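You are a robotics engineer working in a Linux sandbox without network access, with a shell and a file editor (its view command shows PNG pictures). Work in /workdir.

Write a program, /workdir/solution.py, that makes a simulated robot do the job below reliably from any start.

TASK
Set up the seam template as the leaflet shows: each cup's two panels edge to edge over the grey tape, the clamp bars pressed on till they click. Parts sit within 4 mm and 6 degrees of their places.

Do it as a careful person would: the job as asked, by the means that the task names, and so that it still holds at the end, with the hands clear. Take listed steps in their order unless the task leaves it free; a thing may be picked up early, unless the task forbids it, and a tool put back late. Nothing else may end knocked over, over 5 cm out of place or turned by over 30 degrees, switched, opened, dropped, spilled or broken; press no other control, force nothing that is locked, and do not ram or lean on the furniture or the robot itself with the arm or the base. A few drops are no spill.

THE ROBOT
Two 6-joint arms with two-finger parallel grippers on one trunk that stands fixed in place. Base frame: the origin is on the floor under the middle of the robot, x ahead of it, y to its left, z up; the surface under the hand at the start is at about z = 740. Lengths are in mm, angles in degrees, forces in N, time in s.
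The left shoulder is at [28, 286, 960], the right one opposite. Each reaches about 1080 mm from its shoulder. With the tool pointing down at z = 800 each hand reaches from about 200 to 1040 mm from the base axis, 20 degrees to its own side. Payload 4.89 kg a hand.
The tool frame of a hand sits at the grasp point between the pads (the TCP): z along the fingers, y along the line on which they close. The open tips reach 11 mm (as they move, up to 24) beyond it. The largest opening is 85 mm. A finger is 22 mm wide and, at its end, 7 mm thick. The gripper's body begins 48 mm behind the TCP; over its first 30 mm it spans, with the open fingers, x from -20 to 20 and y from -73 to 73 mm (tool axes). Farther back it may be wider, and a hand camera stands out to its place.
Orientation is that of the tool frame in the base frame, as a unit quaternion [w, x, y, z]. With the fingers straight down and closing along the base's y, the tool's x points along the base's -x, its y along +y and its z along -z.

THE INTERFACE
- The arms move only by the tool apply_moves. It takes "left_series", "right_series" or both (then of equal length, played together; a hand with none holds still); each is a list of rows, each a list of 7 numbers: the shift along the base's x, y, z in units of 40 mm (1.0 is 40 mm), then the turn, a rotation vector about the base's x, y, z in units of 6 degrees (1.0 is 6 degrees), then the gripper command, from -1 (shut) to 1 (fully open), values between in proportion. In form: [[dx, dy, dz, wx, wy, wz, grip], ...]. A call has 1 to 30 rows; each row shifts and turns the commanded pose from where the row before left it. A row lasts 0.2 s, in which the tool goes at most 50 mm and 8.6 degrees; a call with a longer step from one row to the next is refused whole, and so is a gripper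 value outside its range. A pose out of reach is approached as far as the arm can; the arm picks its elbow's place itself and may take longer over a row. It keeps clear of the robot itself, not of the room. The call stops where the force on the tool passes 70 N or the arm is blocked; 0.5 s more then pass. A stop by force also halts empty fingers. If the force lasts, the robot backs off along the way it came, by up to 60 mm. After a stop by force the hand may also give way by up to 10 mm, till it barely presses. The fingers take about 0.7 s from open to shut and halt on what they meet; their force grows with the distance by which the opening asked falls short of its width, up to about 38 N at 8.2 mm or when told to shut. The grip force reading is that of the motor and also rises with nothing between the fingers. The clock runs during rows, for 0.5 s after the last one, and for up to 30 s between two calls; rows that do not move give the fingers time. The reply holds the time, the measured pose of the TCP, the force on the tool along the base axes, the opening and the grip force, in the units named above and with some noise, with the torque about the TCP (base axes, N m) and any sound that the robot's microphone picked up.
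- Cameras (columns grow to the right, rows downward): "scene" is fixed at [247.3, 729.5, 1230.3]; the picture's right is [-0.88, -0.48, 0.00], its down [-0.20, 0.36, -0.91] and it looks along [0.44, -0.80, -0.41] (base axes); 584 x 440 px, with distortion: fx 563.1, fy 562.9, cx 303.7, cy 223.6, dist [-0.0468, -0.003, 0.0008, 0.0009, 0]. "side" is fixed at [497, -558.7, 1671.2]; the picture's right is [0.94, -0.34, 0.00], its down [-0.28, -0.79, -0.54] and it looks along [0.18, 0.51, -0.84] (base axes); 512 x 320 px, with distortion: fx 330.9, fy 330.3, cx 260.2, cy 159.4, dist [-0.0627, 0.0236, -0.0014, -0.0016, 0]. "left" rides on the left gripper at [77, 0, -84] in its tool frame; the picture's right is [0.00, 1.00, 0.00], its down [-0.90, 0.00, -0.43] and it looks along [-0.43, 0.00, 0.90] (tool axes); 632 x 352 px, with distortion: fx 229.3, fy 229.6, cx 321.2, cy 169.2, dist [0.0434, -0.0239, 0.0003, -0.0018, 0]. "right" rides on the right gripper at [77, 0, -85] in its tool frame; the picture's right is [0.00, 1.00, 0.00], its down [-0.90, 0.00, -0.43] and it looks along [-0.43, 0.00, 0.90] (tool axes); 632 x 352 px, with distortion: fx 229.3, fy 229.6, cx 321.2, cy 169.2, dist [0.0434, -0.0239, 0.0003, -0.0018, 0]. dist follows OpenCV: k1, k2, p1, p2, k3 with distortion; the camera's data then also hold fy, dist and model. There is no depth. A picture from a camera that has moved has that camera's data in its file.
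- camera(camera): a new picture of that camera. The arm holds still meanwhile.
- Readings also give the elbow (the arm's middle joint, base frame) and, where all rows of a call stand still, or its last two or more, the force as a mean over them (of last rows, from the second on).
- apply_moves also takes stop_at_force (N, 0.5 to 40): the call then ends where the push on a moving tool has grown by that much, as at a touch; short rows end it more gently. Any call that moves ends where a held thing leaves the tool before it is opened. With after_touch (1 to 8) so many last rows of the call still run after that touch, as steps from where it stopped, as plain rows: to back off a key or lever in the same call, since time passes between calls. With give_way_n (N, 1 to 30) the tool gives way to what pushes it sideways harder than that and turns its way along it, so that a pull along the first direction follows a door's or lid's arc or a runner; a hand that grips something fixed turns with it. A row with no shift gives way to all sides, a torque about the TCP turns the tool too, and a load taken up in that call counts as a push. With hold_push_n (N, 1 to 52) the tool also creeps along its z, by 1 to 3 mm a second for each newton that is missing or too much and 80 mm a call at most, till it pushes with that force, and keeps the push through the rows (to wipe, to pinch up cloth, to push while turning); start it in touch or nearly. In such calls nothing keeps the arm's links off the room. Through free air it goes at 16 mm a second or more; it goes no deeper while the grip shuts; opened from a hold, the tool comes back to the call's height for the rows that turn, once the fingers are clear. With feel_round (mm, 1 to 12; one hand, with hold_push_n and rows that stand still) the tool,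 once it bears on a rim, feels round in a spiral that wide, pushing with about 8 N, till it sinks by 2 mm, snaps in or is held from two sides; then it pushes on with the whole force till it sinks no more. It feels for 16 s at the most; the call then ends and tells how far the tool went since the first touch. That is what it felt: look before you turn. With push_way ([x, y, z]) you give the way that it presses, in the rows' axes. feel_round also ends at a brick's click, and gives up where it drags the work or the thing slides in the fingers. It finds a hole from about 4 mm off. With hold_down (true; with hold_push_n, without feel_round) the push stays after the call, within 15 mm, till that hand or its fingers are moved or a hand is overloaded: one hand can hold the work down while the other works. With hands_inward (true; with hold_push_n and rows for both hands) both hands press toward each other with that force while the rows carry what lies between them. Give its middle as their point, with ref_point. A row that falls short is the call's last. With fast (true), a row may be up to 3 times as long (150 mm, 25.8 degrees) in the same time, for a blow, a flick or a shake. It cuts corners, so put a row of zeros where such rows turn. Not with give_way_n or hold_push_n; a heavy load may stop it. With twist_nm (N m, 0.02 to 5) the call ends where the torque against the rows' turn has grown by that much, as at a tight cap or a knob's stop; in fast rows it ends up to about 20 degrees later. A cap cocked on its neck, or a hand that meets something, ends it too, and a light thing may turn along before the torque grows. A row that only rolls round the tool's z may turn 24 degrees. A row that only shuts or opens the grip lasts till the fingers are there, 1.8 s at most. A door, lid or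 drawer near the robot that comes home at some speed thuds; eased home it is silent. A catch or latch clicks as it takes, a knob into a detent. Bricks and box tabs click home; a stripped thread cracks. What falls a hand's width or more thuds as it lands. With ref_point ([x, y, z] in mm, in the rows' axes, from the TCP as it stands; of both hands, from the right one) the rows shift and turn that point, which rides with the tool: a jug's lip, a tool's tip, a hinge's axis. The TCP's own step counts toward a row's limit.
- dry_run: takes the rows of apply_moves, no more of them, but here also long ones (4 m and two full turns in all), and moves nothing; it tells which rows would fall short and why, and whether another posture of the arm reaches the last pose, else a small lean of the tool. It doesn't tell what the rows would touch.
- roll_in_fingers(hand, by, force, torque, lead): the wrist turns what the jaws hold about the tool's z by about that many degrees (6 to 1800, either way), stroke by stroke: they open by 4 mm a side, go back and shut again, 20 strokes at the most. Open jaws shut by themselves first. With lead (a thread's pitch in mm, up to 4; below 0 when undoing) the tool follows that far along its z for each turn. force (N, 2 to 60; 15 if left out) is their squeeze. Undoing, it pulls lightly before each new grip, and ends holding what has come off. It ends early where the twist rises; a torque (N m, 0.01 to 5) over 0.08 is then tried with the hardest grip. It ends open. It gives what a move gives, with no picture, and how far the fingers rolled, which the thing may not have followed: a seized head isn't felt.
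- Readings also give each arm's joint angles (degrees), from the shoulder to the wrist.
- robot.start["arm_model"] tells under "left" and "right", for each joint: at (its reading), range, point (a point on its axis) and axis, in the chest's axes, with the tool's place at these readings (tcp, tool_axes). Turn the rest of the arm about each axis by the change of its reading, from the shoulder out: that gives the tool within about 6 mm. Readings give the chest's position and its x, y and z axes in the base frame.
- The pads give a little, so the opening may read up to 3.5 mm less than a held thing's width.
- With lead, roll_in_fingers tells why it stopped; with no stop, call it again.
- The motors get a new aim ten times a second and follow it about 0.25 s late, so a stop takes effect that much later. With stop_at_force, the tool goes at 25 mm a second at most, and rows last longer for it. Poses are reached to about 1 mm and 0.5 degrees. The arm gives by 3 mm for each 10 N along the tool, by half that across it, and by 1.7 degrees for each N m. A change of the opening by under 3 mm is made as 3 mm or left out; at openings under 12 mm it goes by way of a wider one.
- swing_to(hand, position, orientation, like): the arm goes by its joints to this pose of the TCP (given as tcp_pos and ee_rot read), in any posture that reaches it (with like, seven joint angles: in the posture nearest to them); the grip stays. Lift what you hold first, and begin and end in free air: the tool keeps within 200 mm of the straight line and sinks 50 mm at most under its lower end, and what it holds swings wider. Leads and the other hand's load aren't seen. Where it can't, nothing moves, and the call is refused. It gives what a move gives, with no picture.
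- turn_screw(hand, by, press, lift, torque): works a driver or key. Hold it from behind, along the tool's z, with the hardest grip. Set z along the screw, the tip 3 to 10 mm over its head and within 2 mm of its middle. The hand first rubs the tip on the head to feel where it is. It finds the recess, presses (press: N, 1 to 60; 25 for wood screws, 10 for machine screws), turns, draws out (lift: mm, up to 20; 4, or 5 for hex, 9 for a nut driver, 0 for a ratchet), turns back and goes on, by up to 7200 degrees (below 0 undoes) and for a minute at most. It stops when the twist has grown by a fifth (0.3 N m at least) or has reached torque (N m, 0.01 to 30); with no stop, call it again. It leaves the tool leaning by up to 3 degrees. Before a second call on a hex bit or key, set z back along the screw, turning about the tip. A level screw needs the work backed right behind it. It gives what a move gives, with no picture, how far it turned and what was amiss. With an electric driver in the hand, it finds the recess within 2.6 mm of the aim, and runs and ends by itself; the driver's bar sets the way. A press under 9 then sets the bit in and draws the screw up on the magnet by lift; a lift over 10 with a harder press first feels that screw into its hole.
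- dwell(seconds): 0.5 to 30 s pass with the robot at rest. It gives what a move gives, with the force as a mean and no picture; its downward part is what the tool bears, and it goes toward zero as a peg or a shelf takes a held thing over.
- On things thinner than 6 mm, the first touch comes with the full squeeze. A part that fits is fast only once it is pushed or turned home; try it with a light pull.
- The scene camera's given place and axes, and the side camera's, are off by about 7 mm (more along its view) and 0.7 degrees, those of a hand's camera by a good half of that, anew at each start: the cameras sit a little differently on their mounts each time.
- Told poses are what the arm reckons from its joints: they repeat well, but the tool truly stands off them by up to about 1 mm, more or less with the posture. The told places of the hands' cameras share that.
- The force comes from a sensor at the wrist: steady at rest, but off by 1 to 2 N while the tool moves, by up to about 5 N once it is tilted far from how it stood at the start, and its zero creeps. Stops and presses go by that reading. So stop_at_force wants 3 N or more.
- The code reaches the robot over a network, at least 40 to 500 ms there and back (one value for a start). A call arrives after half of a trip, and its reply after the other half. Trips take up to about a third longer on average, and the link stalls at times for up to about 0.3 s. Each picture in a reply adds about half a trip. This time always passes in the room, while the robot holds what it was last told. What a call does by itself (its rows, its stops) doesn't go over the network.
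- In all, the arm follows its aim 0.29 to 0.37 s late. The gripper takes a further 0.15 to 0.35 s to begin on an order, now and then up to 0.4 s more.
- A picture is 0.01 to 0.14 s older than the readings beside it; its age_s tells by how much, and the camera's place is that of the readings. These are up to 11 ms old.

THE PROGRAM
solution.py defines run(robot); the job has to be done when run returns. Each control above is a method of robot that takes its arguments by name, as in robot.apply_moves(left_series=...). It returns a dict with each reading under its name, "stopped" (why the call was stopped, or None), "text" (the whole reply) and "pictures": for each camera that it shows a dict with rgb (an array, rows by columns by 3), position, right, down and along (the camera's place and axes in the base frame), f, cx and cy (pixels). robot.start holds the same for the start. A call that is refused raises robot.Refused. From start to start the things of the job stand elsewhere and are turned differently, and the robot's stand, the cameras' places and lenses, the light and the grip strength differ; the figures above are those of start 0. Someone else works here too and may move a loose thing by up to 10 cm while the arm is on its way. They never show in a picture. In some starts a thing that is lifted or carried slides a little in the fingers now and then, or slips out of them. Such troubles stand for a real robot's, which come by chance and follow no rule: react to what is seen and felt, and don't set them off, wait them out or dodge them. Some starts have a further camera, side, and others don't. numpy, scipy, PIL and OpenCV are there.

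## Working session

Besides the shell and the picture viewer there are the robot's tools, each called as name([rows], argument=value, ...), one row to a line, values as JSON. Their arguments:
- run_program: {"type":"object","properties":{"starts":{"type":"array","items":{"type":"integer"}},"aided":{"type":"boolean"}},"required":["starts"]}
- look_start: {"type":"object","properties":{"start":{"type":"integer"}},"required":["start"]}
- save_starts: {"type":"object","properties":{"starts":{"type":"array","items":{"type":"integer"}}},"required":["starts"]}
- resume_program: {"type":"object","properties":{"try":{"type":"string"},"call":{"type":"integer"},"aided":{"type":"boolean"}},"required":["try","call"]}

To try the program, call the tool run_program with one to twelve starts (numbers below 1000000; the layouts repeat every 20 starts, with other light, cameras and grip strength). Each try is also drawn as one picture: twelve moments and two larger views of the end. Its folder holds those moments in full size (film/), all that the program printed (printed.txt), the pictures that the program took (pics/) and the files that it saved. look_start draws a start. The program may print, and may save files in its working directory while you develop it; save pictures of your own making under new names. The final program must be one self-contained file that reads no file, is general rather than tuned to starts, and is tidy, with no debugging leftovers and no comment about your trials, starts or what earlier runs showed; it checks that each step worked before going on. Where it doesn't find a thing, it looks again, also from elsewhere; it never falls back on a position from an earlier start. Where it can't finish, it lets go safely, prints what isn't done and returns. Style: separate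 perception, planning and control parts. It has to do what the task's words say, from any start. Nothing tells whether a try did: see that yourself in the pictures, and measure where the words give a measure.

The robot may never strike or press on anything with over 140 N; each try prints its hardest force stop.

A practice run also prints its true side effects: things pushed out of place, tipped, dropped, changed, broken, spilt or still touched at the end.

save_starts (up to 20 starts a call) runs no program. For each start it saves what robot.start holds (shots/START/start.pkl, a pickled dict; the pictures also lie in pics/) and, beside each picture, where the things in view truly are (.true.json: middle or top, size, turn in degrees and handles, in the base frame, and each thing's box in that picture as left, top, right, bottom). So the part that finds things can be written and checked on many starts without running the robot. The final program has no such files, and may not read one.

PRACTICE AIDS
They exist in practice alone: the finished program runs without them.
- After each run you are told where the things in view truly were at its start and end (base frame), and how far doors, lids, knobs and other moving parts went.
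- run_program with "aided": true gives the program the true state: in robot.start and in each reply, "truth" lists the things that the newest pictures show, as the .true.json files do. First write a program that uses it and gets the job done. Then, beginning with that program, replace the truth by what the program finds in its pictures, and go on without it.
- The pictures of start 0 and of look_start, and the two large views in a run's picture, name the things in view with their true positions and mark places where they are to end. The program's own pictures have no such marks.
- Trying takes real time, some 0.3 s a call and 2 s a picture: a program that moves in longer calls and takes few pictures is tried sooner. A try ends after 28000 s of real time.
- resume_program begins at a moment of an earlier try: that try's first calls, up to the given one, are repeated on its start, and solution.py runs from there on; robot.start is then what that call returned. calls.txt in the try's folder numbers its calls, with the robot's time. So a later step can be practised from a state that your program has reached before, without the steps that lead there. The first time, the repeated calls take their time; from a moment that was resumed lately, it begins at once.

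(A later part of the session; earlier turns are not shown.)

```bash
cd /workdir && cat build.sh && cat src/a_models.py
```

```text
#!/bin/bash
cd /workdir
cat src/a_models.py src/b_perception.py src/c_planning.py src/d_control.py src/e_job.py > core.py
if [ "$1" = final ]; then cp core.py solution.py; else cat core.py src/z_debug.py > solution.py; fi
python -c "import solution" && wc -l core.py
"""Set up the seam template: lay each cup's two panels edge to edge, then clamp them.

The parts are, in this order: geometry, the shapes of the things, perception (hand cameras),
planning, control and the job itself. Lengths are in mm, angles in degrees, forces in N.
A pose is a 4 x 4 matrix in the base frame.
"""
from collections import Counter, namedtuple
from functools import lru_cache, partial
from itertools import islice, product

import cv2
import numpy as np
from numpy.linalg import inv, norm
from scipy.ndimage import gaussian_filter1d
from scipy.spatial.transform import Rotation

# ======================================================================================
# Geometry
# ======================================================================================


def frame(x=0.0, y=0.0, z=0.0, yaw=0.0, pitch=0.0, roll=0.0):
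    pose = np.eye(4)
    pose[:3, :3] = Rotation.from_euler("ZYX", [yaw, pitch, roll], degrees=True).as_matrix()
    pose[:3, 3] = x, y, z
    return pose


def small_move(step):
    """The pose for a shift (first three numbers) and a rotation vector (last three)."""
    pose = np.eye(4)
    pose[:3, :3] = cv2.Rodrigues(np.radians(step[3:6]))[0]
    pose[:3, 3] = step[:3]
    return pose


def carry(pose, points):
    return np.asarray(points, float) @ pose[:3, :3].T + pose[:3, 3]


def raised(pose, height):
    return frame(z=height) @ pose


def levelled(pose, height):
    return frame(pose[0, 3], pose[1, 3], height, yaw_of(pose))


def yaw_of(pose):
    return np.degrees(np.arctan2(pose[1, 0], pose[0, 0]))


def tilt_of(pose):
    return np.degrees(np.arccos(np.clip(pose[2, 2], -1, 1)))


def turn_between(first, second):
    return Rotation.from_matrix(second[:3, :3] @ first[:3, :3].T).as_rotvec(degrees=True)


def is_near(first, second, distance, angle):
    return (norm(first[:3, 3] - second[:3, 3]) <= distance
            and norm(turn_between(first, second)) <= angle)


def rectangle(x0, x1, y0, y1):
    return np.array([(x0, y0), (x1, y0), (x1, y1), (x0, y1)], float)


def along_line(start, end, spacing, margin=0.0):
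    """Evenly spaced points on a line, keeping a margin from its ends."""
    start, end = np.asarray(start, float), np.asarray(end, float)
    length = norm(end - start)
    count = max(0, round((length - 2 * margin) / spacing))
    distance = margin + (np.arange(count) + 0.5) / count * (length - 2 * margin)
    return start + np.outer(distance / length, end - start)


class Prism:
    """A convex outline (anticlockwise) extruded along z, with sample points on its edges."""

    def __init__(self, outline, bottom, top):
        self.outline = np.asarray(outline, float)
        self.bottom, self.top = bottom, top
        count = len(self.outline)
        low = np.c_[self.outline, np.full(count, bottom)]
        high = np.c_[self.outline, np.full(count, top)]
        self.corners = np.vstack([low, high])
        sides = np.cross(np.roll(low, -1, 0) - low, (0, 0, 1))
        self.normals = np.vstack([sides / norm(sides, axis=1)[:, None], (0, 0, -1), (0, 0, 1)])
        self.offsets = np.r_[(self.normals[:count] * low).sum(1), -bottom, top]
        points, tangents, faces = [], [], []
        for i in range(count):
            j = (i + 1) % count
            for start, end, pair in ((low[i], low[j], (i, count)),
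                                     (high[i], high[j], (i, count + 1)),
                                     (low[j], high[j], (i, j))):
                length = norm(end - start)
                line = along_line(start, end, 1.5 if 12 < length < 20 else 2.5, min(1, length / 4))
                points.append(line)
                tangents += [(end - start) / norm(end - start)] * len(line)
                faces += [pair] * len(line)
        self.points = np.vstack(points)
        self.tangents, self.faces = np.array(tangents), np.array(faces)

    def distance(self, points):
        """How far the points lie outside (below 0: inside)."""
        return (points @ self.normals.T - self.offsets).max(-1)

    def plan_distance(self, points):
        """The same, as seen from above."""
        return (points @ self.normals[:-2].T - self.offsets[:-2]).max(-1)

    def entry(self, eye, points, margin=0.0):
        """Where the rays from the eye enter: 0 at the eye, 1 at the points, inf for a miss."""
        slope = (points - eye) @ self.normals.T
        slope[np.abs(slope) < 1e-9] = 1e-9
        cut = (self.offsets + margin - self.normals @ eye) / slope
        first = np.where(slope < 0, cut, -np.inf).max(-1)
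        last = np.where(slope > 0, cut, np.inf).min(-1)
        return np.where((first < last) & (last > 0), first, np.inf)

    def rim(self, eye):
        """The edge points that bound the prism as seen from the eye: places, tangents, outward."""
        facing = self.normals @ eye > self.offsets
        on_rim = facing[self.faces[:, 0]] != facing[self.faces[:, 1]]
        outward = self.normals[self.faces[on_rim]].sum(1)
        return self.points[on_rim], self.tangents[on_rim], outward


def corners_of(solids):
    """The corners of solids, each given as a prism and its pose."""
    return np.vstack([carry(pose, prism.corners) for prism, pose in solids])


def clearance(first, second):
    """The distance between two groups of solids (below 0: they overlap)."""
    least = np.inf
    for prism, pose in first:
        for other, other_pose in second:
            between = inv(other_pose) @ pose
            least = min(least, other.distance(carry(between, prism.points)).min(),
                        prism.distance(carry(inv(between), other.points)).min())
    return least


# ======================================================================================
# The shapes of the things
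# ======================================================================================

TABLE_HEIGHT, PLATE_HEIGHT = 740.0, 756.0

# The template's frame lies in the middle of its top face: x along the seams, away from the
# printed names, y toward the black cup. The cups are listed in the leaflet's order.
PLATE = Prism(rectangle(-90, 90, -195, 195), -8.0, 0.0)
BOARD = Prism(rectangle(-225, 95, -430, 430), -16.0, -8.0)
CUPS = {"black": 130.0, "beige": 0.0, "pink": -130.0}
TAPE_HALF_WIDTH = 6.0
PRINT_HALF_WIDTH = 0.8
PRINTED_CUP = Prism([(59.9, 0.0), (57.8, 12.3), (34.6, 31.4), (2.5, 48.6), (-27.0, 57.1),
                     (-47.5, 31.1), (-59.9, 0.0), (-53.5, -12.4), (-32.8, -29.1), (-4.4, -40.4),
                     (20.5, -42.6), (45.4, -31.0), (56.5, -15.5)], -0.1, 0.0)
PIN_ALONG, PIN_ACROSS, PIN_SHOULDER, PIN_HEIGHT = 72.0, 22.0, 5.0, 14.0
PIN = Prism([(6.5 * np.cos(a), 6.5 * np.sin(a)) for a in np.arange(8) * np.pi / 4], 0, PIN_HEIGHT)
SEATS = [(colour, frame(0, cup + y, PIN_SHOULDER))
         for colour, cup in CUPS.items() for y in (PIN_ACROSS, -PIN_ACROSS)]
PIN_PLACES = [frame(x, seat[1, 3]) for _, seat in SEATS for x in (-PIN_ALONG, PIN_ALONG)]

# A panel's frame lies on its underside, in the middle of its straight edge; a bar's in the
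# middle of its underside, x along it. The fingers close along y, over `width`, with their tips
# at height `tip` and about one of the `grips` (x, y).
Shape = namedtuple("Shape", "name prisms width tip grips")
WIDE = Shape("wide panel",
             [Prism([(58, 0), (56, 12), (33, 30), (2, 47), (-26, 55), (-46, 30), (-58, 0)], 0, 5)],
             54.6, 0.0, [(-22, 27.3), (-30, 27.3)])
SLIM = Shape("slim panel",
             [Prism([(-58, 0), (-52, -12), (-31, -28), (-4, -39), (20, -41), (44, -30), (55, -15),
                     (58, 0)], 0, 5)],
             41.0, 0.0, [(12, -20.5), (24, -20.5), (0, -20.2)])
BAR = Shape("clamp bar",
            [Prism(rectangle(-83, 83, -8, 8), 0, 5),
             Prism(rectangle(-44.5, 44.5, -5.4, 5.4), 5, 18.4)],
            12.0, 9.5, [(0, 0), (-12, 0), (12, 0)])

# What the task allows, what counts as edge to edge, and the share of these that is aimed at.
ALLOWED_SHIFT, ALLOWED_TURN, ALLOWED_SEAM = 4.0, 6.0, 1.6
AIM = 0.65

FINGERS_DOWN = np.diag([-1.0, 1.0, -1.0, 1.0])
FINGER_WIDTH, FINGER_THICKNESS, PAD_LENGTH, FULL_OPENING = 22.0, 7.0, 38.0, 85.0


def tip_reach(gap):
    """How far the fingertips stand beyond the TCP at this opening."""
    return np.interp(gap, [0, 12, 25, 41, 55, 70, 85], [24.0, 24.3, 23.9, 22.3, 19.9, 16.2, 10.7])


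@lru_cache(maxsize=None)
def finger_solids(gap):
    """The pads and their links at this opening, as (prism, pose in the tool frame)."""
    pad, tip = gap / 2, float(tip_reach(gap))
    root = tip - PAD_LENGTH
    sections = [
        ([(pad, root), (pad + 12, root), (pad + FINGER_THICKNESS, tip), (pad, tip)], 11.0),
        ([(pad + 1, root - 12), (pad + 26, root - 22), (pad + 26, root - 4), (pad + 12, root + 14),
          (pad + 1, root)], 14.0),
        ([(7, -60), (58, -60), (pad + 24, root - 14), (pad + 4, root - 8)], 17.0)]
    across = np.array([[0, 0, 1, 0], [1, 0, 0, 0], [0, 1, 0, 0], [0, 0, 0, 1]], float)
    prisms = [Prism(cv2.convexHull(np.float32(outline))[:, 0], -half, half)
              for outline, half in sections]
    return [(prism, frame(yaw=turn) @ across) for prism in prisms for turn in (0, 180)]


def fingers_at(tool, gap):
    return [(prism, tool @ place) for prism, place in finger_solids(round(gap))]


class Part:
    """A loose part and what is known of it. Its pose is None while it is not found; `checked`
    tells that the pose comes from a close look meant for it; `setbacks` counts the tries to
    move it that went wrong."""

    def __init__(self, shape, colour):
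        self.shape, self.colour, self.pose = shape, colour, None
        self.held = self.clamped = self.checked = False
        self.setbacks = 0

    def __str__(self):
        return self.shape.name if self.shape is BAR else f"{self.colour} {self.shape.name}"

    def solids(self, pose=None):
        return [(prism, self.pose if pose is None else pose) for prism in self.shape.prisms]

    def corners(self, pose=None):
        return corners_of(self.solids(pose))

    def middle(self, pose=None):
        return self.corners(pose).mean(0)

    def top(self):
        prism = self.shape.prisms[-1]
        return carry(self.pose, (*prism.outline.mean(0), prism.top))
```

```bash
cd /workdir && cat src/b_perception.py
```

```text
# ======================================================================================
# Perception
# ======================================================================================

# Edges: points of a model, the pixels found for them, the outward normals there, how many points
# were tried, and by how many pixels each true edge may lie farther in than it was found.
Edges = namedtuple("Edges", "view points pixels normals tried give", defaults=[0.0])
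Fit = namedtuple("Fit", "pose support count edges")
Room = namedtuple("Room", "size culprit")

GOOD_FIT, SURE_FIT = 0.75, 0.9
FEWEST_MARKS = 60

# How far a fit may take a pose: along x, y and z, then about them.
ON_A_LEVEL = (1.5, 1.5, 0.02, 0.01, 0.01, 1.5)
ANYHOW = (20, 20, 6, 4, 4, 10)
AS_GRIPPED = (1, 1, 0.2, 0.8, 0.8, 0.8)
SLID_IN_GRIP = (8, 1, 1.5, 1.5, 3, 1.5)


class Camera:
    """A hand's camera: its told place on the tool, the error of that, and its white."""

    def __init__(self, picture, tool):
        self.mount = inv(tool) @ told_pose(picture)
        self.correction = np.eye(4)
        self.white = np.full(3, np.percentile(picture["rgb"], 95))

    def centre_on(self, shape, hold):
        """A held part lies midway between the pads; what it seems to be off is the camera's."""
        aside = carry(hold, (*shape.grips[0], shape.tip + 3))[1]
        self.correction = frame(x=-0.6 * np.clip(aside, -1.5, 1.5)) @ self.correction


def told_pose(picture):
    pose = np.eye(4)
    axes = np.column_stack([picture[name] for name in ("right", "down", "along")])
    pose[:3, :3] = Rotation.from_matrix(axes).as_matrix()
    pose[:3, 3] = picture["position"]
    return pose


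class View:
    """One picture of a hand's camera, scaled so that the template's plate is white. The hand
    truly stands higher than told by `rise`."""

    MAX_RADIUS = 1.35

    def __init__(self, picture, camera, gap, rise):
        self.picture, self.camera = picture, camera
        self.told = raised(told_pose(picture), rise)
        self.pose = self.told @ camera.correction
        self.eye = self.pose[:3, 3]
        self.tool = self.told @ inv(camera.mount)
        self.rgb = (picture["rgb"] / camera.white).astype(np.float32)
        self.gap, self.fingers = gap, fingers_at(self.tool, gap)

    def project(self, points, pose=None):
        """Pixels of the points; those outside the lens's good circle fall far off the picture."""
        local = carry(inv(self.pose if pose is None else pose), points)
        depth = np.maximum(local[..., 2], 1e-3)
        x, y = local[..., 0] / depth, local[..., 1] / depth
        k1, k2, p1, p2, k3 = self.picture.get("dist", np.zeros(5))
        r2 = np.minimum(x * x + y * y, 1.2 * self.MAX_RADIUS ** 2)
        gain = 1 + r2 * (k1 + r2 * (k2 + r2 * k3))
        u = x * gain + 2 * p1 * x * y + p2 * (r2 + 2 * x * x)
        v = y * gain + 2 * p2 * x * y + p1 * (r2 + 2 * y * y)
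        f = self.picture["f"]
        return np.stack([f * u + self.picture["cx"],
                         self.picture.get("fy", f) * v + self.picture["cy"]], -1)

    def ground(self, pixels, height):
        """The places on a level plane that these pixels show."""
        f, cx, cy = (self.picture[name] for name in ("f", "cx", "cy"))
        lens = np.array([[f, 0, cx], [0, self.picture.get("fy", f), cy], [0, 0, 1]], float)
        dist = np.array(self.picture.get("dist", np.zeros(5)), float)
        flat = cv2.undistortPoints(pixels[:, None], lens, dist)[:, 0]
        rays = np.c_[flat, np.ones(len(flat))] @ self.pose[:3, :3].T
        return self.eye + rays * (height - self.eye[2]) / rays[:, 2:]

    def entry(self, solids, points, margin):
        """Where the lines of sight to the points first meet one of the solids (1: at the point)."""
        first = np.full(points.shape[:-1], np.inf)
        for prism, pose in solids:
            back = inv(pose)
            entry = prism.entry(carry(back, self.eye), carry(back, points), margin)
            first = np.minimum(first, entry)
        return first

    def shows(self, points):
        """Which points lie in the picture and clear of the fingers."""
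        local = carry(inv(self.pose), points)
        pixels = self.project(points)
        height, width = self.rgb.shape[:2]
        shown = norm(local[..., :2], axis=-1) < self.MAX_RADIUS * local[..., 2]
        shown &= ((pixels > 4) & (pixels < (width - 5, height - 5))).all(-1)
        shown[shown] = np.isinf(self.entry(self.fingers, points[shown], 0.7))
        return shown

    def sample(self, image, pixels):
        grid = np.float32(pixels.reshape(len(pixels), -1, 2))
        values = cv2.remap(image, grid, None, cv2.INTER_CUBIC, borderMode=cv2.BORDER_REPLICATE)
        return values.reshape(pixels.shape[:-1] + image.shape[2:])

    def plan(self, height, cell, radius):
        """The picture laid onto a level plane: the cells' places, colours and which are shown."""
        along = self.pose[:3, 2]
        middle = self.eye + along * (height - self.eye[2]) / along[2]
        steps = np.arange(-radius, radius, cell)
        x, y = np.meshgrid(middle[0] + steps, middle[1] + steps)
        places = np.stack([x, y, np.full_like(x, height)], -1)
        smooth = cv2.GaussianBlur(self.rgb, (0, 0), 0.8)
        return places, self.sample(smooth, self.project(places)), self.shows(places)


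def picture_normals(view, pose, points, tangents, outward):
    """Pixels of edge points, and the unit normals of the edges there, pointing outward."""
    pixels = view.project(carry(pose, points))
    run = view.project(carry(pose, points + 0.1 * tangents)) - pixels
    normals = run[:, ::-1] * (1, -1) / (norm(run, axis=1)[:, None] + 1e-9)
    side = ((view.project(carry(pose, points + 0.1 * outward)) - pixels) * normals).sum(1)
    return pixels, normals * np.where(side < 0, -1, 1)[:, None]


PROFILE_STEP = 0.25


def profiles(view, image, pixels, normals, reach):
    """The image's values across each edge, and their offsets in pixels."""
    offsets = np.arange(-reach - 5, reach + 3.01, PROFILE_STEP)
    across = pixels[:, None] + normals[:, None] * offsets[:, None]
    run = (normals[:, ::-1] * (1, -1))[:, None]
    return np.mean([view.sample(image, across + k * run) for k in (-1, 0, 1)], 0), offsets


def nearest_peaks(response, allowed, offsets, reach, floor):
    """The offset of each row's best allowed peak, near ones preferred, and which rows have one."""
    before, here, after = response[:, :-2], response[:, 1:-1], response[:, 2:]
    offsets = offsets[1:-1]
    peak = (here >= before) & (here > after) & (here > floor) & (np.abs(offsets) <= reach)
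    peak &= np.broadcast_to(allowed, response.shape)[:, 1:-1]
    best = np.where(peak, here * (1 - 0.6 * (offsets / reach) ** 2), -1).argmax(1)
    at = np.arange(len(best)), best
    curve = np.minimum(before[at] - 2 * here[at] + after[at], -1e-9)
    return offsets[best] + PROFILE_STEP * 0.5 * (before[at] - after[at]) / curve, peak[at]


def slope(values, sigma, order=1):
    return gaussian_filter1d(values, sigma / PROFILE_STEP, 1, order) / PROFILE_STEP ** order


def misfit(edges, pose, camera_pose=None):
    pixels = edges.view.project(carry(pose, edges.points), camera_pose)
    outward = ((pixels - edges.pixels) * edges.normals).sum(1)
    return outward - np.clip(outward, -edges.give, 0)


def solve(residuals, start, slack, scale):
    """Robust least squares on pixel residuals; each unknown is held near 0 within its slack."""
    x = np.array(start, float)
    spring = (0.5 / np.asarray(slack, float)) ** 2
    for _ in range(5):
        r = residuals(x)
        jacobian = np.column_stack([(residuals(x + d) - r) / 0.01 for d in 0.01 * np.eye(len(x))])
        weighted = jacobian / (1 + (r / scale) ** 2)[:, None] ** 2
        x -= np.linalg.solve(weighted.T @ jacobian + np.diag(spring), weighted.T @ r + spring * x)
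    return x


def fit_pose(find_edges, views, guess, slack, reaches, pivot=None):
    """Move a model from the guess until its edges lie on those in the views. The slack counts
    along the axes of the pivot, which is the guess itself unless given."""
    pivot = guess if pivot is None else pivot
    rest = inv(pivot) @ guess
    step, pose = np.zeros(6), guess
    for reach in reaches:
        found = [find_edges(view, pose, reach) for view in views]
        if sum(len(edges.points) for edges in found) < 12:
            return Fit(pose, 0.0, sum(edges.tried for edges in found), found)

        def residuals(x):
            return np.concatenate([misfit(edges, pivot @ small_move(x) @ rest) for edges in found])

        step = solve(residuals, step, slack, 0.6 * reach)
        pose = pivot @ small_move(step) @ rest
    tried = sum(edges.tried for edges in found)
    return Fit(pose, (np.abs(residuals(step)) < 1.0).sum() / tried, tried, found)


def best_match(image, draw, yaws):
    """Correlate the image with draw(yaw) for each yaw; give the best score, cell and yaw."""
    results = []
    for yaw in yaws:
        score = cv2.filter2D(image, -1, draw(yaw), borderType=cv2.BORDER_CONSTANT)
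        results.append((score.max(), np.unravel_index(score.argmax(), score.shape), yaw))
    return max(results, key=lambda result: result[0])


def draw_outline(canvas, outline, yaw, cell, value):
    """Fill an outline, turned by yaw about the canvas's middle."""
    turned = carry(frame(yaw=yaw), np.c_[outline, np.zeros(len(outline))])[:, :2]
    corners = np.int32(np.round((turned / cell + len(canvas) // 2) * 16))
    return cv2.fillConvexPoly(canvas, corners, value, shift=4)


# ---- The template ---------------------------------------------------------------------


@lru_cache(maxsize=None)
def template_marks():
    """Points on the print and the border: places, tangents (bright side on the right), lines."""
    marks = []
    for cup in CUPS.values():
        outline = PRINTED_CUP.outline + (0, cup)
        marks += [(a, b, True) for a, b in zip(outline, np.roll(outline, -1, 0))]
        marks += [((88, cup + TAPE_HALF_WIDTH), (-88, cup + TAPE_HALF_WIDTH), False),
                  ((-88, cup - TAPE_HALF_WIDTH), (88, cup - TAPE_HALF_WIDTH), False)]
    marks += [((-90, -195), (-90, 195), False), ((-90, 195), (90, 195), False),
              ((90, -195), (-90, -195), False)]
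    points, tangents, is_line = [], [], []
    for start, end, line in marks:
        row = along_line((*start, 0), (*end, 0), 3.0, 2.0)
        run = np.subtract((*end, 0), (*start, 0))
        if line or run[0] == 0:
            row = row[np.abs(row[:, 1:2] - list(CUPS.values())).min(1) > TAPE_HALF_WIDTH + 2]
        points.append(row)
        tangents += [run / norm(run)] * len(row)
        is_line += [line] * len(row)
    return np.vstack(points), np.array(tangents), np.array(is_line)


def fit_template(views, guess, solids, slack, reaches=(6, 3, 1.5)):
    """Fit the template to the views, leaving out what the solids cover."""
    marks, tangents, is_line = template_marks()

    def find_edges(view, pose, reach):
        places = carry(pose, marks)
        free = view.shows(places)
        free[free] = np.isinf(view.entry(solids, places[free], 3.0))
        if not free.any():
            return Edges(view, marks[free], np.zeros((0, 2)), np.zeros((0, 2)), 0)
        bright_side = np.cross(tangents[free], (0, 0, 1))
        pixels, normals = picture_normals(view, pose, marks[free], tangents[free], bright_side)
        values, offsets = profiles(view, view.rgb[..., 1:].mean(2), pixels, normals, reach)
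        response = np.where(is_line[free, None], slope(values, 1.0, 2), slope(values, 0.7))
        shift, found = nearest_peaks(response / values.max(1)[:, None], True, offsets, reach, 0.02)
        pixels = pixels + normals * shift[:, None]
        return Edges(view, marks[free][found], pixels[found], normals[found], free.sum())

    return fit_pose(find_edges, views, guess, slack, reaches)


def search_template(view, height, solids=(), yaws=range(0, 180, 3)):
    """Look all over a view for the template: a bright plate with three tapes. Give the best fit."""
    cell = 3.0
    places, rgb, shown = view.plan(height, cell, 480)
    light = np.log(np.maximum(rgb[..., 1:].mean(2), 0.05))
    weight = np.float32(shown)

    def band(image, sigma):
        return (cv2.GaussianBlur(image * weight, (0, 0), sigma)
                / (cv2.GaussianBlur(weight, (0, 0), sigma) + 1e-3))

    contrast = np.clip(band(light, 0.6) - band(light, 5), -0.15, 0.15) * weight

    def draw(yaw):
        canvas = np.zeros((161, 161), np.float32)
        draw_outline(canvas, PLATE.outline, yaw, cell, 1.0)
        for cup in CUPS.values():
            draw_outline(canvas, rectangle(-90, 90, cup - 5, cup + 5), yaw, cell, -0.5)
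        return canvas - cv2.GaussianBlur(canvas, (0, 0), 5)

    _, at, yaw = best_match(contrast, draw, yaws)
    fits = [fit_template([view], frame(*places[at], yaw + turn), solids, ANYHOW, (8, 5, 3, 1.5))
            for turn in (0, 180)]
    return max(fits, key=lambda fit: fit.support)


def refind_template(view, guess, solids, slack):
    """Fit the template at the guess, else near it, else wherever the view shows it."""
    for x, y in sorted(product((0, -9, 9), repeat=2), key=norm):
        fit = fit_template([view], guess @ frame(x, y), solids, slack, (8, 5, 3, 1.5))
        if fit.count < FEWEST_MARKS:
            return None
        if fit.support >= GOOD_FIT:
            return fit
    fit = search_template(view, guess[2, 3], solids)
    fit = fit_template([view], levelled(fit.pose, guess[2, 3]), solids, slack)
    return fit if fit.support >= GOOD_FIT and fit.count >= 2 * FEWEST_MARKS else None


def plate_colour(fits):
    """The colour, as the camera gives it, of the bare plate in these fits of the template."""
    x, y = np.meshgrid(np.arange(-60, 61, 10), np.arange(-185, 186, 10))
    colours = []
    for fit in fits:
        view = fit.edges[0].view
        places = carry(fit.pose, np.c_[x.ravel(), y.ravel(), np.zeros(x.size)])
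        colours.append(view.sample(view.picture["rgb"], view.project(places[view.shows(places)])))
    colours = np.vstack(colours).astype(float)
    brightness = colours.mean(1)
    plain = brightness >= np.percentile(brightness, 25)
    tinted = plain & (colours.max(1) <= max(250, np.percentile(colours[plain].max(1), 10)))
    return np.median((colours / brightness[:, None])[tinted], 0) * np.median(brightness[plain])


def is_bare(fit, spot):
    """Whether the view of this fit shows nothing but the template round a spot on it."""
    view = fit.edges[0].view
    places = carry(fit.pose @ spot, list(product(range(-16, 17, 2), range(-12, 13, 2), [0])))
    colours = view.sample(view.picture["rgb"], view.project(places)) / view.camera.white
    return all(colour_mask(colours, colour).mean() < 0.15 for colour in EDGE_RULES)


def fit_mount(fits, height):
    """From fits of the template in several views: the camera's correction, the template's pose
    and the median misfit. The template's height is known; that settles the camera's."""
    guess = levelled(fits[0].pose, height)
    found = [fit.edges[0] for fit in fits]

    def residuals(x):
        pose = guess @ small_move([x[6], x[7], 0, 0, 0, x[8]])
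        return np.concatenate([misfit(edges, pose, edges.view.told @ small_move(x))
                               for edges in found])

    x = np.zeros(9)
    for scale in (20, 5, 1.5):
        x = solve(residuals, x, (4, 4, 4, 0.4, 0.4, 0.4, 50, 50, 10), scale)
    pose = guess @ small_move([x[6], x[7], 0, 0, 0, x[8]])
    return small_move(x), pose, np.percentile(np.abs(residuals(x)), 85)


# ---- Panels and bars ------------------------------------------------------------------

# For each colour: a mix of red, green and blue that falls at a part's edge, the least that it
# is inside the edge, the most that it is outside, whether the sides look like the top, and by
# how many pixels blur makes the part look larger.
EdgeRule = namedtuple("EdgeRule", "mix inside outside with_sides swell")
EDGE_RULES = {"black": EdgeRule((-1 / 3, -1 / 3, -1 / 3), -0.28, 0.0, True, -0.25),
              "beige": EdgeRule((1, 0, -1), 0.14, 1.0, False, 0.15),
              "pink": EdgeRule((1, -1, 0), 0.13, 1.0, False, 0.15),
              "blue": EdgeRule((-0.5, -0.5, 1), 0.06, 0.07, True, 0.15)}


def colour_mask(rgb, colour):
    """Which of these white-balanced colours are the named one."""
    red, green, blue = np.moveaxis(np.maximum(rgb, 0) + 0.02, -1, 0)
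    if colour == "blue":
        return (blue > 1.45 * red) & (blue > 1.2 * green) & (blue > red + 0.1)
    if colour == "pink":
        return (red > 0.3) & (red > 1.22 * green) & (blue > 0.94 * green)
    if colour == "beige":
        return (red > 0.3) & (red > 1.06 * green) & (blue < 0.9 * green)
    return (green < 0.32) & (2 * green < red + blue + 0.012) & (np.abs(blue - red) < 0.07)


def face_shares(view, scene, part, pose):
    """The share of the part's top that the view shows, and the share of that with its colour."""
    prism = part.shape.prisms[-1]
    middle = prism.corners.mean(0)
    places = carry(pose, np.vstack([middle + k * (prism.points - middle) for k in (0.3, 0.65)]))
    seen = view.shows(places) & (view.entry(scene.solids(part), places, 0.0) > 1)
    if not seen.any():
        return 0.0, 0.0
    colours = view.sample(cv2.blur(view.rgb, (3, 3)), view.project(places[seen]))
    return seen.mean(), colour_mask(colours, part.colour).mean()


@lru_cache(maxsize=None)
def top_face(prism):
    return Prism(prism.outline, prism.top - 0.1, prism.top)


def silhouette(prisms, eye):
    """The edge points that plainly bound these prisms as seen from the eye: places, tangents
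    and outward directions."""
    rims = []
    for prism in prisms:
        rim = prism.rim(eye)
        outer = np.ones(len(rim[0]), bool)
        for other in prisms:
            if other is not prism:
                outer &= np.isinf(other.entry(eye, rim[0], 3.0))
        rims.append([column[outer] for column in rim])
    return [np.vstack(column) for column in zip(*rims)]


def give_at_print(view, scene, part, pixels):
    """A panel blends with the printed outline of its colour, so that an edge that shows there
    may truly lie as far in as the line's inner side. Give that distance in pixels, else 0."""
    if part.shape is BAR:
        return np.zeros(len(pixels))
    cup = scene.template @ frame(y=CUPS[part.colour])
    places = view.ground(pixels, cup[2, 3])
    scale = view.picture["f"] / norm(places - view.eye, axis=1)
    beyond = PRINTED_CUP.plan_distance(carry(inv(cup), places)) * scale
    half_band = PRINT_HALF_WIDTH * scale + 1.3
    return np.where(np.abs(beyond) < half_band, beyond + half_band, 0.0)


def fit_part(views, scene, part, guess, slack, reaches=(6, 3, 1.5), pivot=None):
    """Fit a part's outline, leaving out where other parts hide it or look like it."""
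    rule = EDGE_RULES[part.colour]
    prisms = part.shape.prisms if rule.with_sides else [top_face(part.shape.prisms[0])]
    solids, alike = scene.solids(part), scene.solids(part, part.colour)
    images = {view: view.rgb @ np.float32(rule.mix) for view in views}

    def find_edges(view, pose, reach):
        points, tangents, outward = silhouette(prisms, carry(inv(pose), view.eye))
        places = carry(pose, points)
        free = view.shows(places) & (view.entry(solids, places, 0.0) > 0.995)
        free &= np.isinf(view.entry(alike, places, 2.0))
        if not free.any():
            return Edges(view, points[free], np.zeros((0, 2)), np.zeros((0, 2)), 0)
        pixels, normals = picture_normals(view, pose, points[free], tangents[free], outward[free])
        values, offsets = profiles(view, images[view], pixels, normals, reach)
        level = slope(values, 0.7, 0)
        deep, inner, outer = (np.roll(level, round(by / PROFILE_STEP), 1) for by in (4, 2.5, -2.5))
        likely = (np.minimum(deep, inner) > rule.inside) & (outer < rule.outside)
        shift, found = nearest_peaks(-slope(values, 0.7), likely, offsets, reach, 0.015)
        pixels = pixels + normals * np.where(found, shift - rule.swell, 0.7)[:, None]
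        give = give_at_print(view, scene, part, pixels)
        return Edges(view, points[free][found], pixels[found], normals[found],
                     (found | (give == 0)).sum(), give[found])

    fit = fit_pose(find_edges, views, guess, slack, reaches, pivot)
    coloured = face_shares(views[0], scene, part, fit.pose)[1]
    shaded = 0.3 if part.held else 0.0
    return fit if fit.count >= 25 and coloured >= 0.6 - shaded else fit._replace(support=0.0)


def search_part(view, scene, part):
    """Guesses of the part's pose from a view, the likeliest first, leaving out the known parts."""
    cell, height = 2.0, scene.template[2, 3] + (BOARD.top if part.shape is BAR else PLATE.top)
    places, rgb, shown = view.plan(height + 5, cell, min(1.6 * (view.eye[2] - height), 420))
    marked = colour_mask(rgb, part.colour) & shown
    shown[marked] = np.isinf(view.entry(scene.solids(part), places[marked], 3.0))
    evidence = np.float32(np.where(marked, 1, -1) * shown)
    prism = part.shape.prisms[0]
    size = 2 * int(np.abs(prism.outline).max() / cell + 8) + 1

    @lru_cache(maxsize=None)
    def draw(yaw):
        inside = draw_outline(np.zeros((size, size), np.float32), prism.outline, yaw, cell, 1.0)
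        ring = cv2.dilate(inside, np.ones((11, 11))) - cv2.dilate(inside, np.ones((3, 3)))
        return 0.5 * (inside / inside.sum() - ring / ring.sum())

    yaws = range(0, 180, 4) if part.shape is BAR else range(0, 360, 5)
    for _ in range(3):
        if (evidence > 0).sum() * cell ** 2 < 0.4 * cv2.contourArea(np.float32(prism.outline)):
            return
        score, at, yaw = best_match(evidence, draw, yaws)
        if score < 0.45:
            return
        guess = frame(*places[at][:2], height, yaw)
        yield guess
        evidence[prism.plan_distance(carry(inv(guess), places)) < 3] = 0


# ---- The scene ------------------------------------------------------------------------


class Scene:
    """What is known of the template and the loose parts, brought up to date by each view."""

    def __init__(self):
        self.template = None
        self.pairs = {colour: (Part(WIDE, colour), Part(SLIM, colour)) for colour in CUPS}
        self.bars = [Part(BAR, "blue") for _ in SEATS]
        self.parts = [panel for pair in self.pairs.values() for panel in pair] + self.bars

    def others(self, part=None):
        return [other for other in self.parts if other.pose is not None and other is not part]

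    def solids(self, but=None, colour=None):
        """The solids of the known parts but one, of any colour or of the given one."""
        return [solid for part in self.others(but) if colour in (None, part.colour)
                for solid in part.solids()]

    def on_template(self, part):
        """The part's pose in the template's frame."""
        return inv(self.template) @ part.pose

    def is_over(self, prism, place):
        return prism.plan_distance(carry(inv(self.template), place)) <= 0

    def surface_under(self, place):
        """The height of the plate, the board or the table there, in the template's frame."""
        tops = [prism.top for prism in (PLATE, BOARD) if self.is_over(prism, place)]
        return max(tops, default=BOARD.bottom)

    def room_for(self, solids, part):
        """How much room the solids have beside what stands higher than their lowest point, and
        the part that leaves them the least (None for the template). The given part doesn't
        count."""
        corners = corners_of(solids)
        low, high = corners.min(0), corners.max(0)
        things = [(other, solid) for other in self.others(part) for solid in other.solids()]
        things += [(None, (PIN, self.template @ place)) for place in PIN_PLACES]
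        things += [(None, (surface, self.template)) for surface in (PLATE, BOARD)]
        rooms = [Room(20.0, None)]
        for owner, solid in things:
            box = corners_of([solid])
            nearby = (box.max(0) > low - 20).all() and (box.min(0) < high + 20).all()
            if nearby and box[:, 2].max() > low[2] + 1.5:
                rooms.append(Room(clearance(solids, [solid]), owner))
        return min(rooms, key=lambda room: room.size)

    def lies_free(self, part, pose):
        """Whether the part, level at this pose, has one flat surface under it and nothing else."""
        height = pose[2, 3] - self.template[2, 3]
        return (all(abs(self.surface_under(corner) - height) < 1 for corner in part.corners(pose))
                and self.room_for(part.solids(pose), part).size > -2)

    def update(self, view):
        self.track_template(view)
        doubtful = {part: part.pose for part in self.others() if not self.track(view, part)}
        for part in doubtful:
            part.pose, part.checked = None, False
        fruitless = set()
        for part in self.parts:
            kind = part.shape.name, part.colour
            if part.pose is None and kind not in fruitless and not self.search(view, part):
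                fruitless.add(kind)
        for part, pose in doubtful.items():
            if part.pose is None and face_shares(view, self, part, pose)[1] > 0.7:
                part.pose = pose

    def track_template(self, view):
        """Refit the template; what lies on it goes along."""
        fit = refind_template(view, self.template, self.solids(), ON_A_LEVEL)
        if fit is None:
            return
        pose = levelled(fit.pose, self.template[2, 3])
        for part in self.others():
            if not part.held and self.is_over(PLATE, part.middle()):
                part.pose = pose @ self.on_template(part)
        self.template = pose

    def track(self, view, part):
        """False if the view speaks against the part's place. Its colour tells that; a panel on
        the template that is seen from close by is also followed by its edges."""
        if part.held or part.clamped:
            return True
        seen, coloured = face_shares(view, self, part, part.pose)
        if seen < 0.65:
            return True
        sight = view.eye - part.middle()
        close = norm(sight) < 210 and sight[2] > norm(sight[:2])
        if part.shape is BAR or not (close and self.is_over(PLATE, part.middle())):
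            return coloured > 0.45
        fit = fit_part([view], self, part, part.pose, ON_A_LEVEL)
        if fit.support < GOOD_FIT:
            fit = self.locate([view], part, part.pose)
        if fit.support >= GOOD_FIT and not is_near(fit.pose, part.pose, 3.0, 3.0):
            part.pose, part.checked = fit.pose, False
        return fit.support >= GOOD_FIT

    def bears_out(self, view, part):
        """Whether the view shows the part where it is taken to be."""
        fit = fit_part([view], self, part, part.pose, ON_A_LEVEL)
        return fit.support >= 0.5 and is_near(fit.pose, part.pose, ALLOWED_SHIFT, ALLOWED_TURN)

    def search(self, view, part):
        for guess in search_part(view, self, part):
            fit = self.locate([view], part, guess)
            if fit.support >= GOOD_FIT and view.shows(part.corners(fit.pose)).mean() >= 0.7:
                part.pose, part.checked = fit.pose, False
                return True
        return False

    def levels_for(self, part, pose):
        """The heights at which the part may rest about there, the likeliest first. Beside the
        plate, the panels are kept on risers as high as the plate."""
        place = part.middle(pose)
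        if not self.is_over(BOARD, place):
            levels = BOARD.bottom, BOARD.top
        elif self.is_over(PLATE, place):
            levels = PLATE.top, PIN_SHOULDER
        else:
            levels = (BOARD.top, PLATE.top) if part.shape is BAR else (PLATE.top, BOARD.top)
        return self.template[2, 3] + np.array(levels)

    def locate(self, views, part, guess):
        """Fit a part: level on the likeliest surface, unless it fits much better otherwise. A
        bar's shaded sides can make it seem rolled, so one that lies free is taken to be level."""
        best, reaches = None, (9, 6, 4, 2.5, 1.5)
        sight = part.middle(guess) - views[0].eye
        for level in self.levels_for(part, guess):
            start = frame(*sight * (level - guess[2, 3]) / sight[2]) @ guess
            fit = fit_part(views, self, part, levelled(start, level), ON_A_LEVEL, reaches)
            if best is None or fit.support > best.support + 0.06:
                best = fit
            if best.support >= SURE_FIT:
                return best
        free = fit_part(views, self, part, guess, ANYHOW, reaches)
        if (is_near(free.pose, best.pose, 2.5, 3.0)
                or part.shape is BAR and best.support > 0.6 and self.lies_free(part, best.pose)):
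            return best._replace(support=max(best.support, free.support))
        sunk = part.middle(free.pose)[2] < self.levels_for(part, free.pose).min() - 2
        return free if free.support > best.support + 0.1 and not sunk else best

    def locate_held(self, view, part):
        """Fit a part in the fingers, where it may have slid or swung; None if it isn't there."""
        pivot = view.tool @ frame(z=tip_reach(view.gap) - 3)
        best = fit_part([view], self, part, part.pose, AS_GRIPPED, (4, 2.5, 1.5), pivot)
        for slide, swing in sorted(product((0, -8, 8), (0, -9, 9, -18, 18)), key=norm):
            if best.support >= SURE_FIT:
                break
            guess = pivot @ frame(x=slide, pitch=swing) @ inv(pivot) @ part.pose
            fit = fit_part([view], self, part, guess, SLID_IN_GRIP, (8, 5, 3, 1.5), pivot)
            if fit.support > best.support + 0.08:
                best = fit
        return best.pose if best.support >= GOOD_FIT else None
```

```bash
cd /workdir && cat src/c_planning.py
```

```text
# ======================================================================================
# Planning
# ======================================================================================

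# A grip is the tool's pose in the part's frame. Goals are poses in the template's frame.
Plan = namedtuple("Plan", "cost arm grip opening goal")
Clearing = namedtuple("Clearing", "part goal dragged")

TOOL_LENGTH = 242.0
WRIST_REACH = (250.0, 905.0)
WRIST_TURN = 120.0
OPENING_MARGINS = (16.0, 10.0, 6.0)
RELEASE_MARGIN = 5.0
LEAST_ROOM = 0.5

# The wide panel is laid a little over the seam's line and the slim one a finger's width off.
# Pushed to its place, the slim one then takes the wide one along, which shuts the seam. The
# shut fingers push flat on a slanted edge, so that the panel also drifts along the seam.
LEAD, STAND_OFF, DRIFT = 2.0, 15.0, 1.0
PUSHER = frame(8, -40, 1.8, -4.8) @ frame(0, 1 - FINGER_THICKNESS, tip_reach(0)) @ FINGERS_DOWN


def tool_over(place, height, yaw=0.0):
    """The tool pointing straight down at this height over a pose."""
    return frame(*place[:2, 3], place[2, 3] + height, yaw) @ FINGERS_DOWN


def heading_of(tool):
    return yaw_of(tool @ FINGERS_DOWN)


def heading_along(pose):
    """The heading, turned as little as may be, at which the tool lines up with the pose."""
    return (yaw_of(pose) + 90) % 180 - 90


def reach_of(arm, tool):
    wrist = carry(tool, (0, 0, -TOOL_LENGTH))
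    return norm(wrist[:2] - arm.base[:2])


def can_reach(arm, tool):
    return (WRIST_REACH[0] <= reach_of(arm, tool) <= WRIST_REACH[1]
            and abs(heading_of(tool)) <= WRIST_TURN)


def clear_height(scene):
    """The height from which on things may be moved about."""
    tops = [part.corners()[:, 2].max() for part in scene.others() if not part.held]
    return max([scene.template[2, 3] + PIN_HEIGHT + 5] + tops) + 7


def lookouts(scene, near=None):
    """Poses of the tool from which to look for things: round the given pose, then all over."""
    poses = []
    if near is not None:
        spot = frame(*near[:2, 3], scene.template[2, 3])
        poses += [tool_over(spot, 130), tool_over(frame(x=-70) @ spot, 170)]
    for y, x in product((0, 220, -220, 420, -420), (-170, -20, -300)):
        poses.append(tool_over(scene.template @ frame(x, y), 170))
    return poses


# ---- Carrying -------------------------------------------------------------------------


def grips_of(part):
    """The grips on a part, each with its rank. After every second setback another comes first."""
    shape = part.shape
    height = shape.tip + tip_reach(shape.width)
    return [(frame(x, y, height, turn) @ FINGERS_DOWN, (i - part.setbacks // 2) % len(shape.grips))
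            for i, (x, y) in enumerate(shape.grips) for turn in (0, 180)]


def room_to_pick(scene, part, tool):
    """The room that the fingers have round the part, and the widest opening that leaves some.
    The tips sink as they close, so the open fingers are taken to reach that deep."""
    for margin in OPENING_MARGINS:
        opening = part.shape.width + margin
        sunk = tool @ frame(z=tip_reach(part.shape.width) - tip_reach(opening))
        room = scene.room_for(fingers_at(sunk, opening)[:4], part)
        if room.size >= margin / 4:
            break
    return room._replace(size=min(room.size, margin / 2)), opening


def room_to_place(scene, part, goal, grip):
    pose = scene.template @ goal
    solids = fingers_at(pose @ grip, part.shape.width + RELEASE_MARGIN)[:4]
    if part.shape is BAR:
        return min(scene.room_for(solids, part), scene.room_for(part.solids(pose)[1:], part),
                   key=lambda room: room.size)
    return scene.room_for(solids + part.solids(pose), part)


def bottleneck(scene, part, goal):
    """The least room met in picking the part and placing it at the goal, with the best grip."""
    return max((min(room_to_pick(scene, part, part.pose @ grip)[0],
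                    room_to_place(scene, part, goal, grip), key=lambda room: room.size)
                for grip, _ in grips_of(part)[::2]), key=lambda room: room.size)


def plan_direct(scene, arms, part, start, goal):
    """The best way for one hand to take the part from the start to the goal, or None."""
    goals = [goal, goal @ frame(yaw=180)] if part.shape is BAR else [goal]
    plans = []
    for (grip, rank), goal in product(grips_of(part), goals):
        pick, place = start @ grip, scene.template @ goal @ grip
        able = [arm for arm in arms if can_reach(arm, pick) and can_reach(arm, place)]
        if not able:
            continue
        room, opening = room_to_pick(scene, part, pick)
        if min(room.size, room_to_place(scene, part, goal, grip).size) < LEAST_ROOM:
            continue
        cost = (30 * rank - 40 * min(room.size, 5) + 0.3 * norm(pick[:3, 3] - place[:3, 3])
                + 0.3 * (abs(heading_of(pick)) + abs(heading_of(place))))
        for arm in able:
            effort = (reach_of(arm, pick) + reach_of(arm, place)
                      + 0.1 * abs(heading_of(pick) - heading_of(arm.pose)))
            plans.append(Plan(cost + effort, arm, grip, opening, goal))
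    return min(plans, key=lambda plan: plan.cost, default=None)


def free_spots(scene, part, near):
    """Goals where the part can be set down for a while, those next to the given one first."""
    spots = [frame(x, y, BOARD.top, yaw)
             for x in range(-205, -110, 15) for y in range(-140, 141, 35) for yaw in (90, -90)]
    if part.shape is not BAR:
        spots += [frame(0, y, 0, yaw) for y in range(-130, 131, 13) for yaw in (0, 90, -90)]
    spots.sort(key=lambda spot: norm(spot[:2, 3] - near[:2, 3]) + abs(yaw_of(spot)))
    for spot in spots:
        on_board = BOARD.plan_distance(part.corners(spot)).max() < -5
        if on_board and scene.room_for(part.solids(scene.template @ spot), part).size > 14:
            yield spot


def plan_transfer(scene, arms, part, goal):
    """The next carry toward the goal: straight there, else to a spot from which that works."""
    plan = plan_direct(scene, arms, part, part.pose, goal)
    if plan is not None or bottleneck(scene, part, goal).size < LEAST_ROOM:
        return plan
    for spot in free_spots(scene, part, goal):
        plan = plan_direct(scene, arms, part, part.pose, spot)
        if plan and plan_direct(scene, arms, part, scene.template @ spot, goal):
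            return plan
    return None


# ---- Clearing the way -----------------------------------------------------------------


def drag_goals(scene, part):
    """Goals to which a part can be slid over the surface under it, the nearest first. A bar goes
    lengthwise only, so that it can't tip over."""
    level = scene.surface_under(part.middle())
    start = levelled(scene.on_template(part), level)
    if part.shape is BAR:
        ways = product((50, 75, 100), (yaw_of(start), yaw_of(start) + 180))
    else:
        ways = product((STAND_OFF, 25, 40, 60), (-90, 90, 180, 0, -135, 135, -45, 45))

    def room_at(goal):
        return scene.room_for(part.solids(scene.template @ goal), part).size

    least = min(room_at(start) - 0.5, 1.0)
    for distance, heading in ways:
        x, y, _ = carry(frame(yaw=heading), (distance, 0, 0))
        halfway, goal = frame(x / 2, y / 2) @ start, frame(x, y) @ start
        borne = scene.surface_under(part.middle(scene.template @ frame(x / 4, y / 4) @ goal)) == level
        if borne and room_at(halfway) > least and room_at(goal) > least:
            yield goal


def plan_clearing(scene, arms, part, goal):
    """A drag of the part, or a drag or carry of what hems it in, that gets it past that."""
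    culprit = bottleneck(scene, part, goal).culprit
    movable = [thing for thing in (part, culprit) if thing is not None and not thing.clamped]
    options = [Clearing(thing, spot, True) for thing in movable for spot in drag_goals(scene, thing)]
    options.sort(key=lambda option: round(norm(
        option.goal[:2, 3] - scene.on_template(option.part)[:2, 3])))
    if culprit in movable:
        options += [Clearing(culprit, spot, False)
                    for spot in islice(free_spots(scene, culprit, scene.on_template(culprit)), 12)
                    if plan_direct(scene, arms, culprit, culprit.pose, spot)]
    partly = None
    for option in options:
        kept, option.part.pose = option.part.pose, scene.template @ option.goal
        room = bottleneck(scene, part, goal)
        option.part.pose = kept
        if room.size >= LEAST_ROOM + 1:
            return option
        if partly is None and room.culprit not in (culprit, None):
            partly = option
    return partly


# ---- Judging the work -----------------------------------------------------------------


def offset_in_cup(scene, panel):
    """How a panel lies on its cup: along the seam, across it, turned; inf if not flat on it."""
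    if panel.pose is not None:
        pose = frame(y=-CUPS[panel.colour]) @ scene.on_template(panel)
        if abs(pose[2, 3]) < 2.5 and tilt_of(pose) < 2.5:
            return np.r_[(panel.middle(pose) - panel.middle(np.eye(4)))[:2], yaw_of(pose)]
    return np.full(3, np.inf)


def lies_within(scene, panel, along, across, turn):
    x, y, yaw = offset_in_cup(scene, panel)
    return abs(x) <= along and across[0] <= y <= across[1] and abs(yaw) <= turn


def misplacement(scene, colour):
    """How far a cup's pair is from lying edge to edge in its place, as a share of what is
    allowed."""
    wide, slim = scene.pairs[colour]
    offsets = np.array([offset_in_cup(scene, wide), offset_in_cup(scene, slim)])
    if np.isinf(offsets).any():
        return np.inf
    gap = (inv(slim.pose) @ wide.pose)[1, 3]
    return max(norm(offsets[:, :2], axis=1).max() / ALLOWED_SHIFT,
               np.abs(offsets[:, 2]).max() / ALLOWED_TURN, gap / ALLOWED_SEAM, -gap / ALLOWED_SHIFT)


def loose_on_cup(scene, colour):
    """The panels of this colour that lie about their cup with no bar on them."""
    cup = scene.template @ frame(y=CUPS[colour])
    return [panel for panel in scene.pairs[colour] if panel.pose is not None and not panel.clamped
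            and norm(panel.pose[:2, 3] - cup[:2, 3]) < 40]


def bar_on(scene, seat):
    """The bar that is clamped on this seat, or None."""
    return next((bar for bar in scene.bars
                 if bar.clamped and norm(scene.on_template(bar)[:3, 3] - seat[:3, 3]) < 10), None)
```

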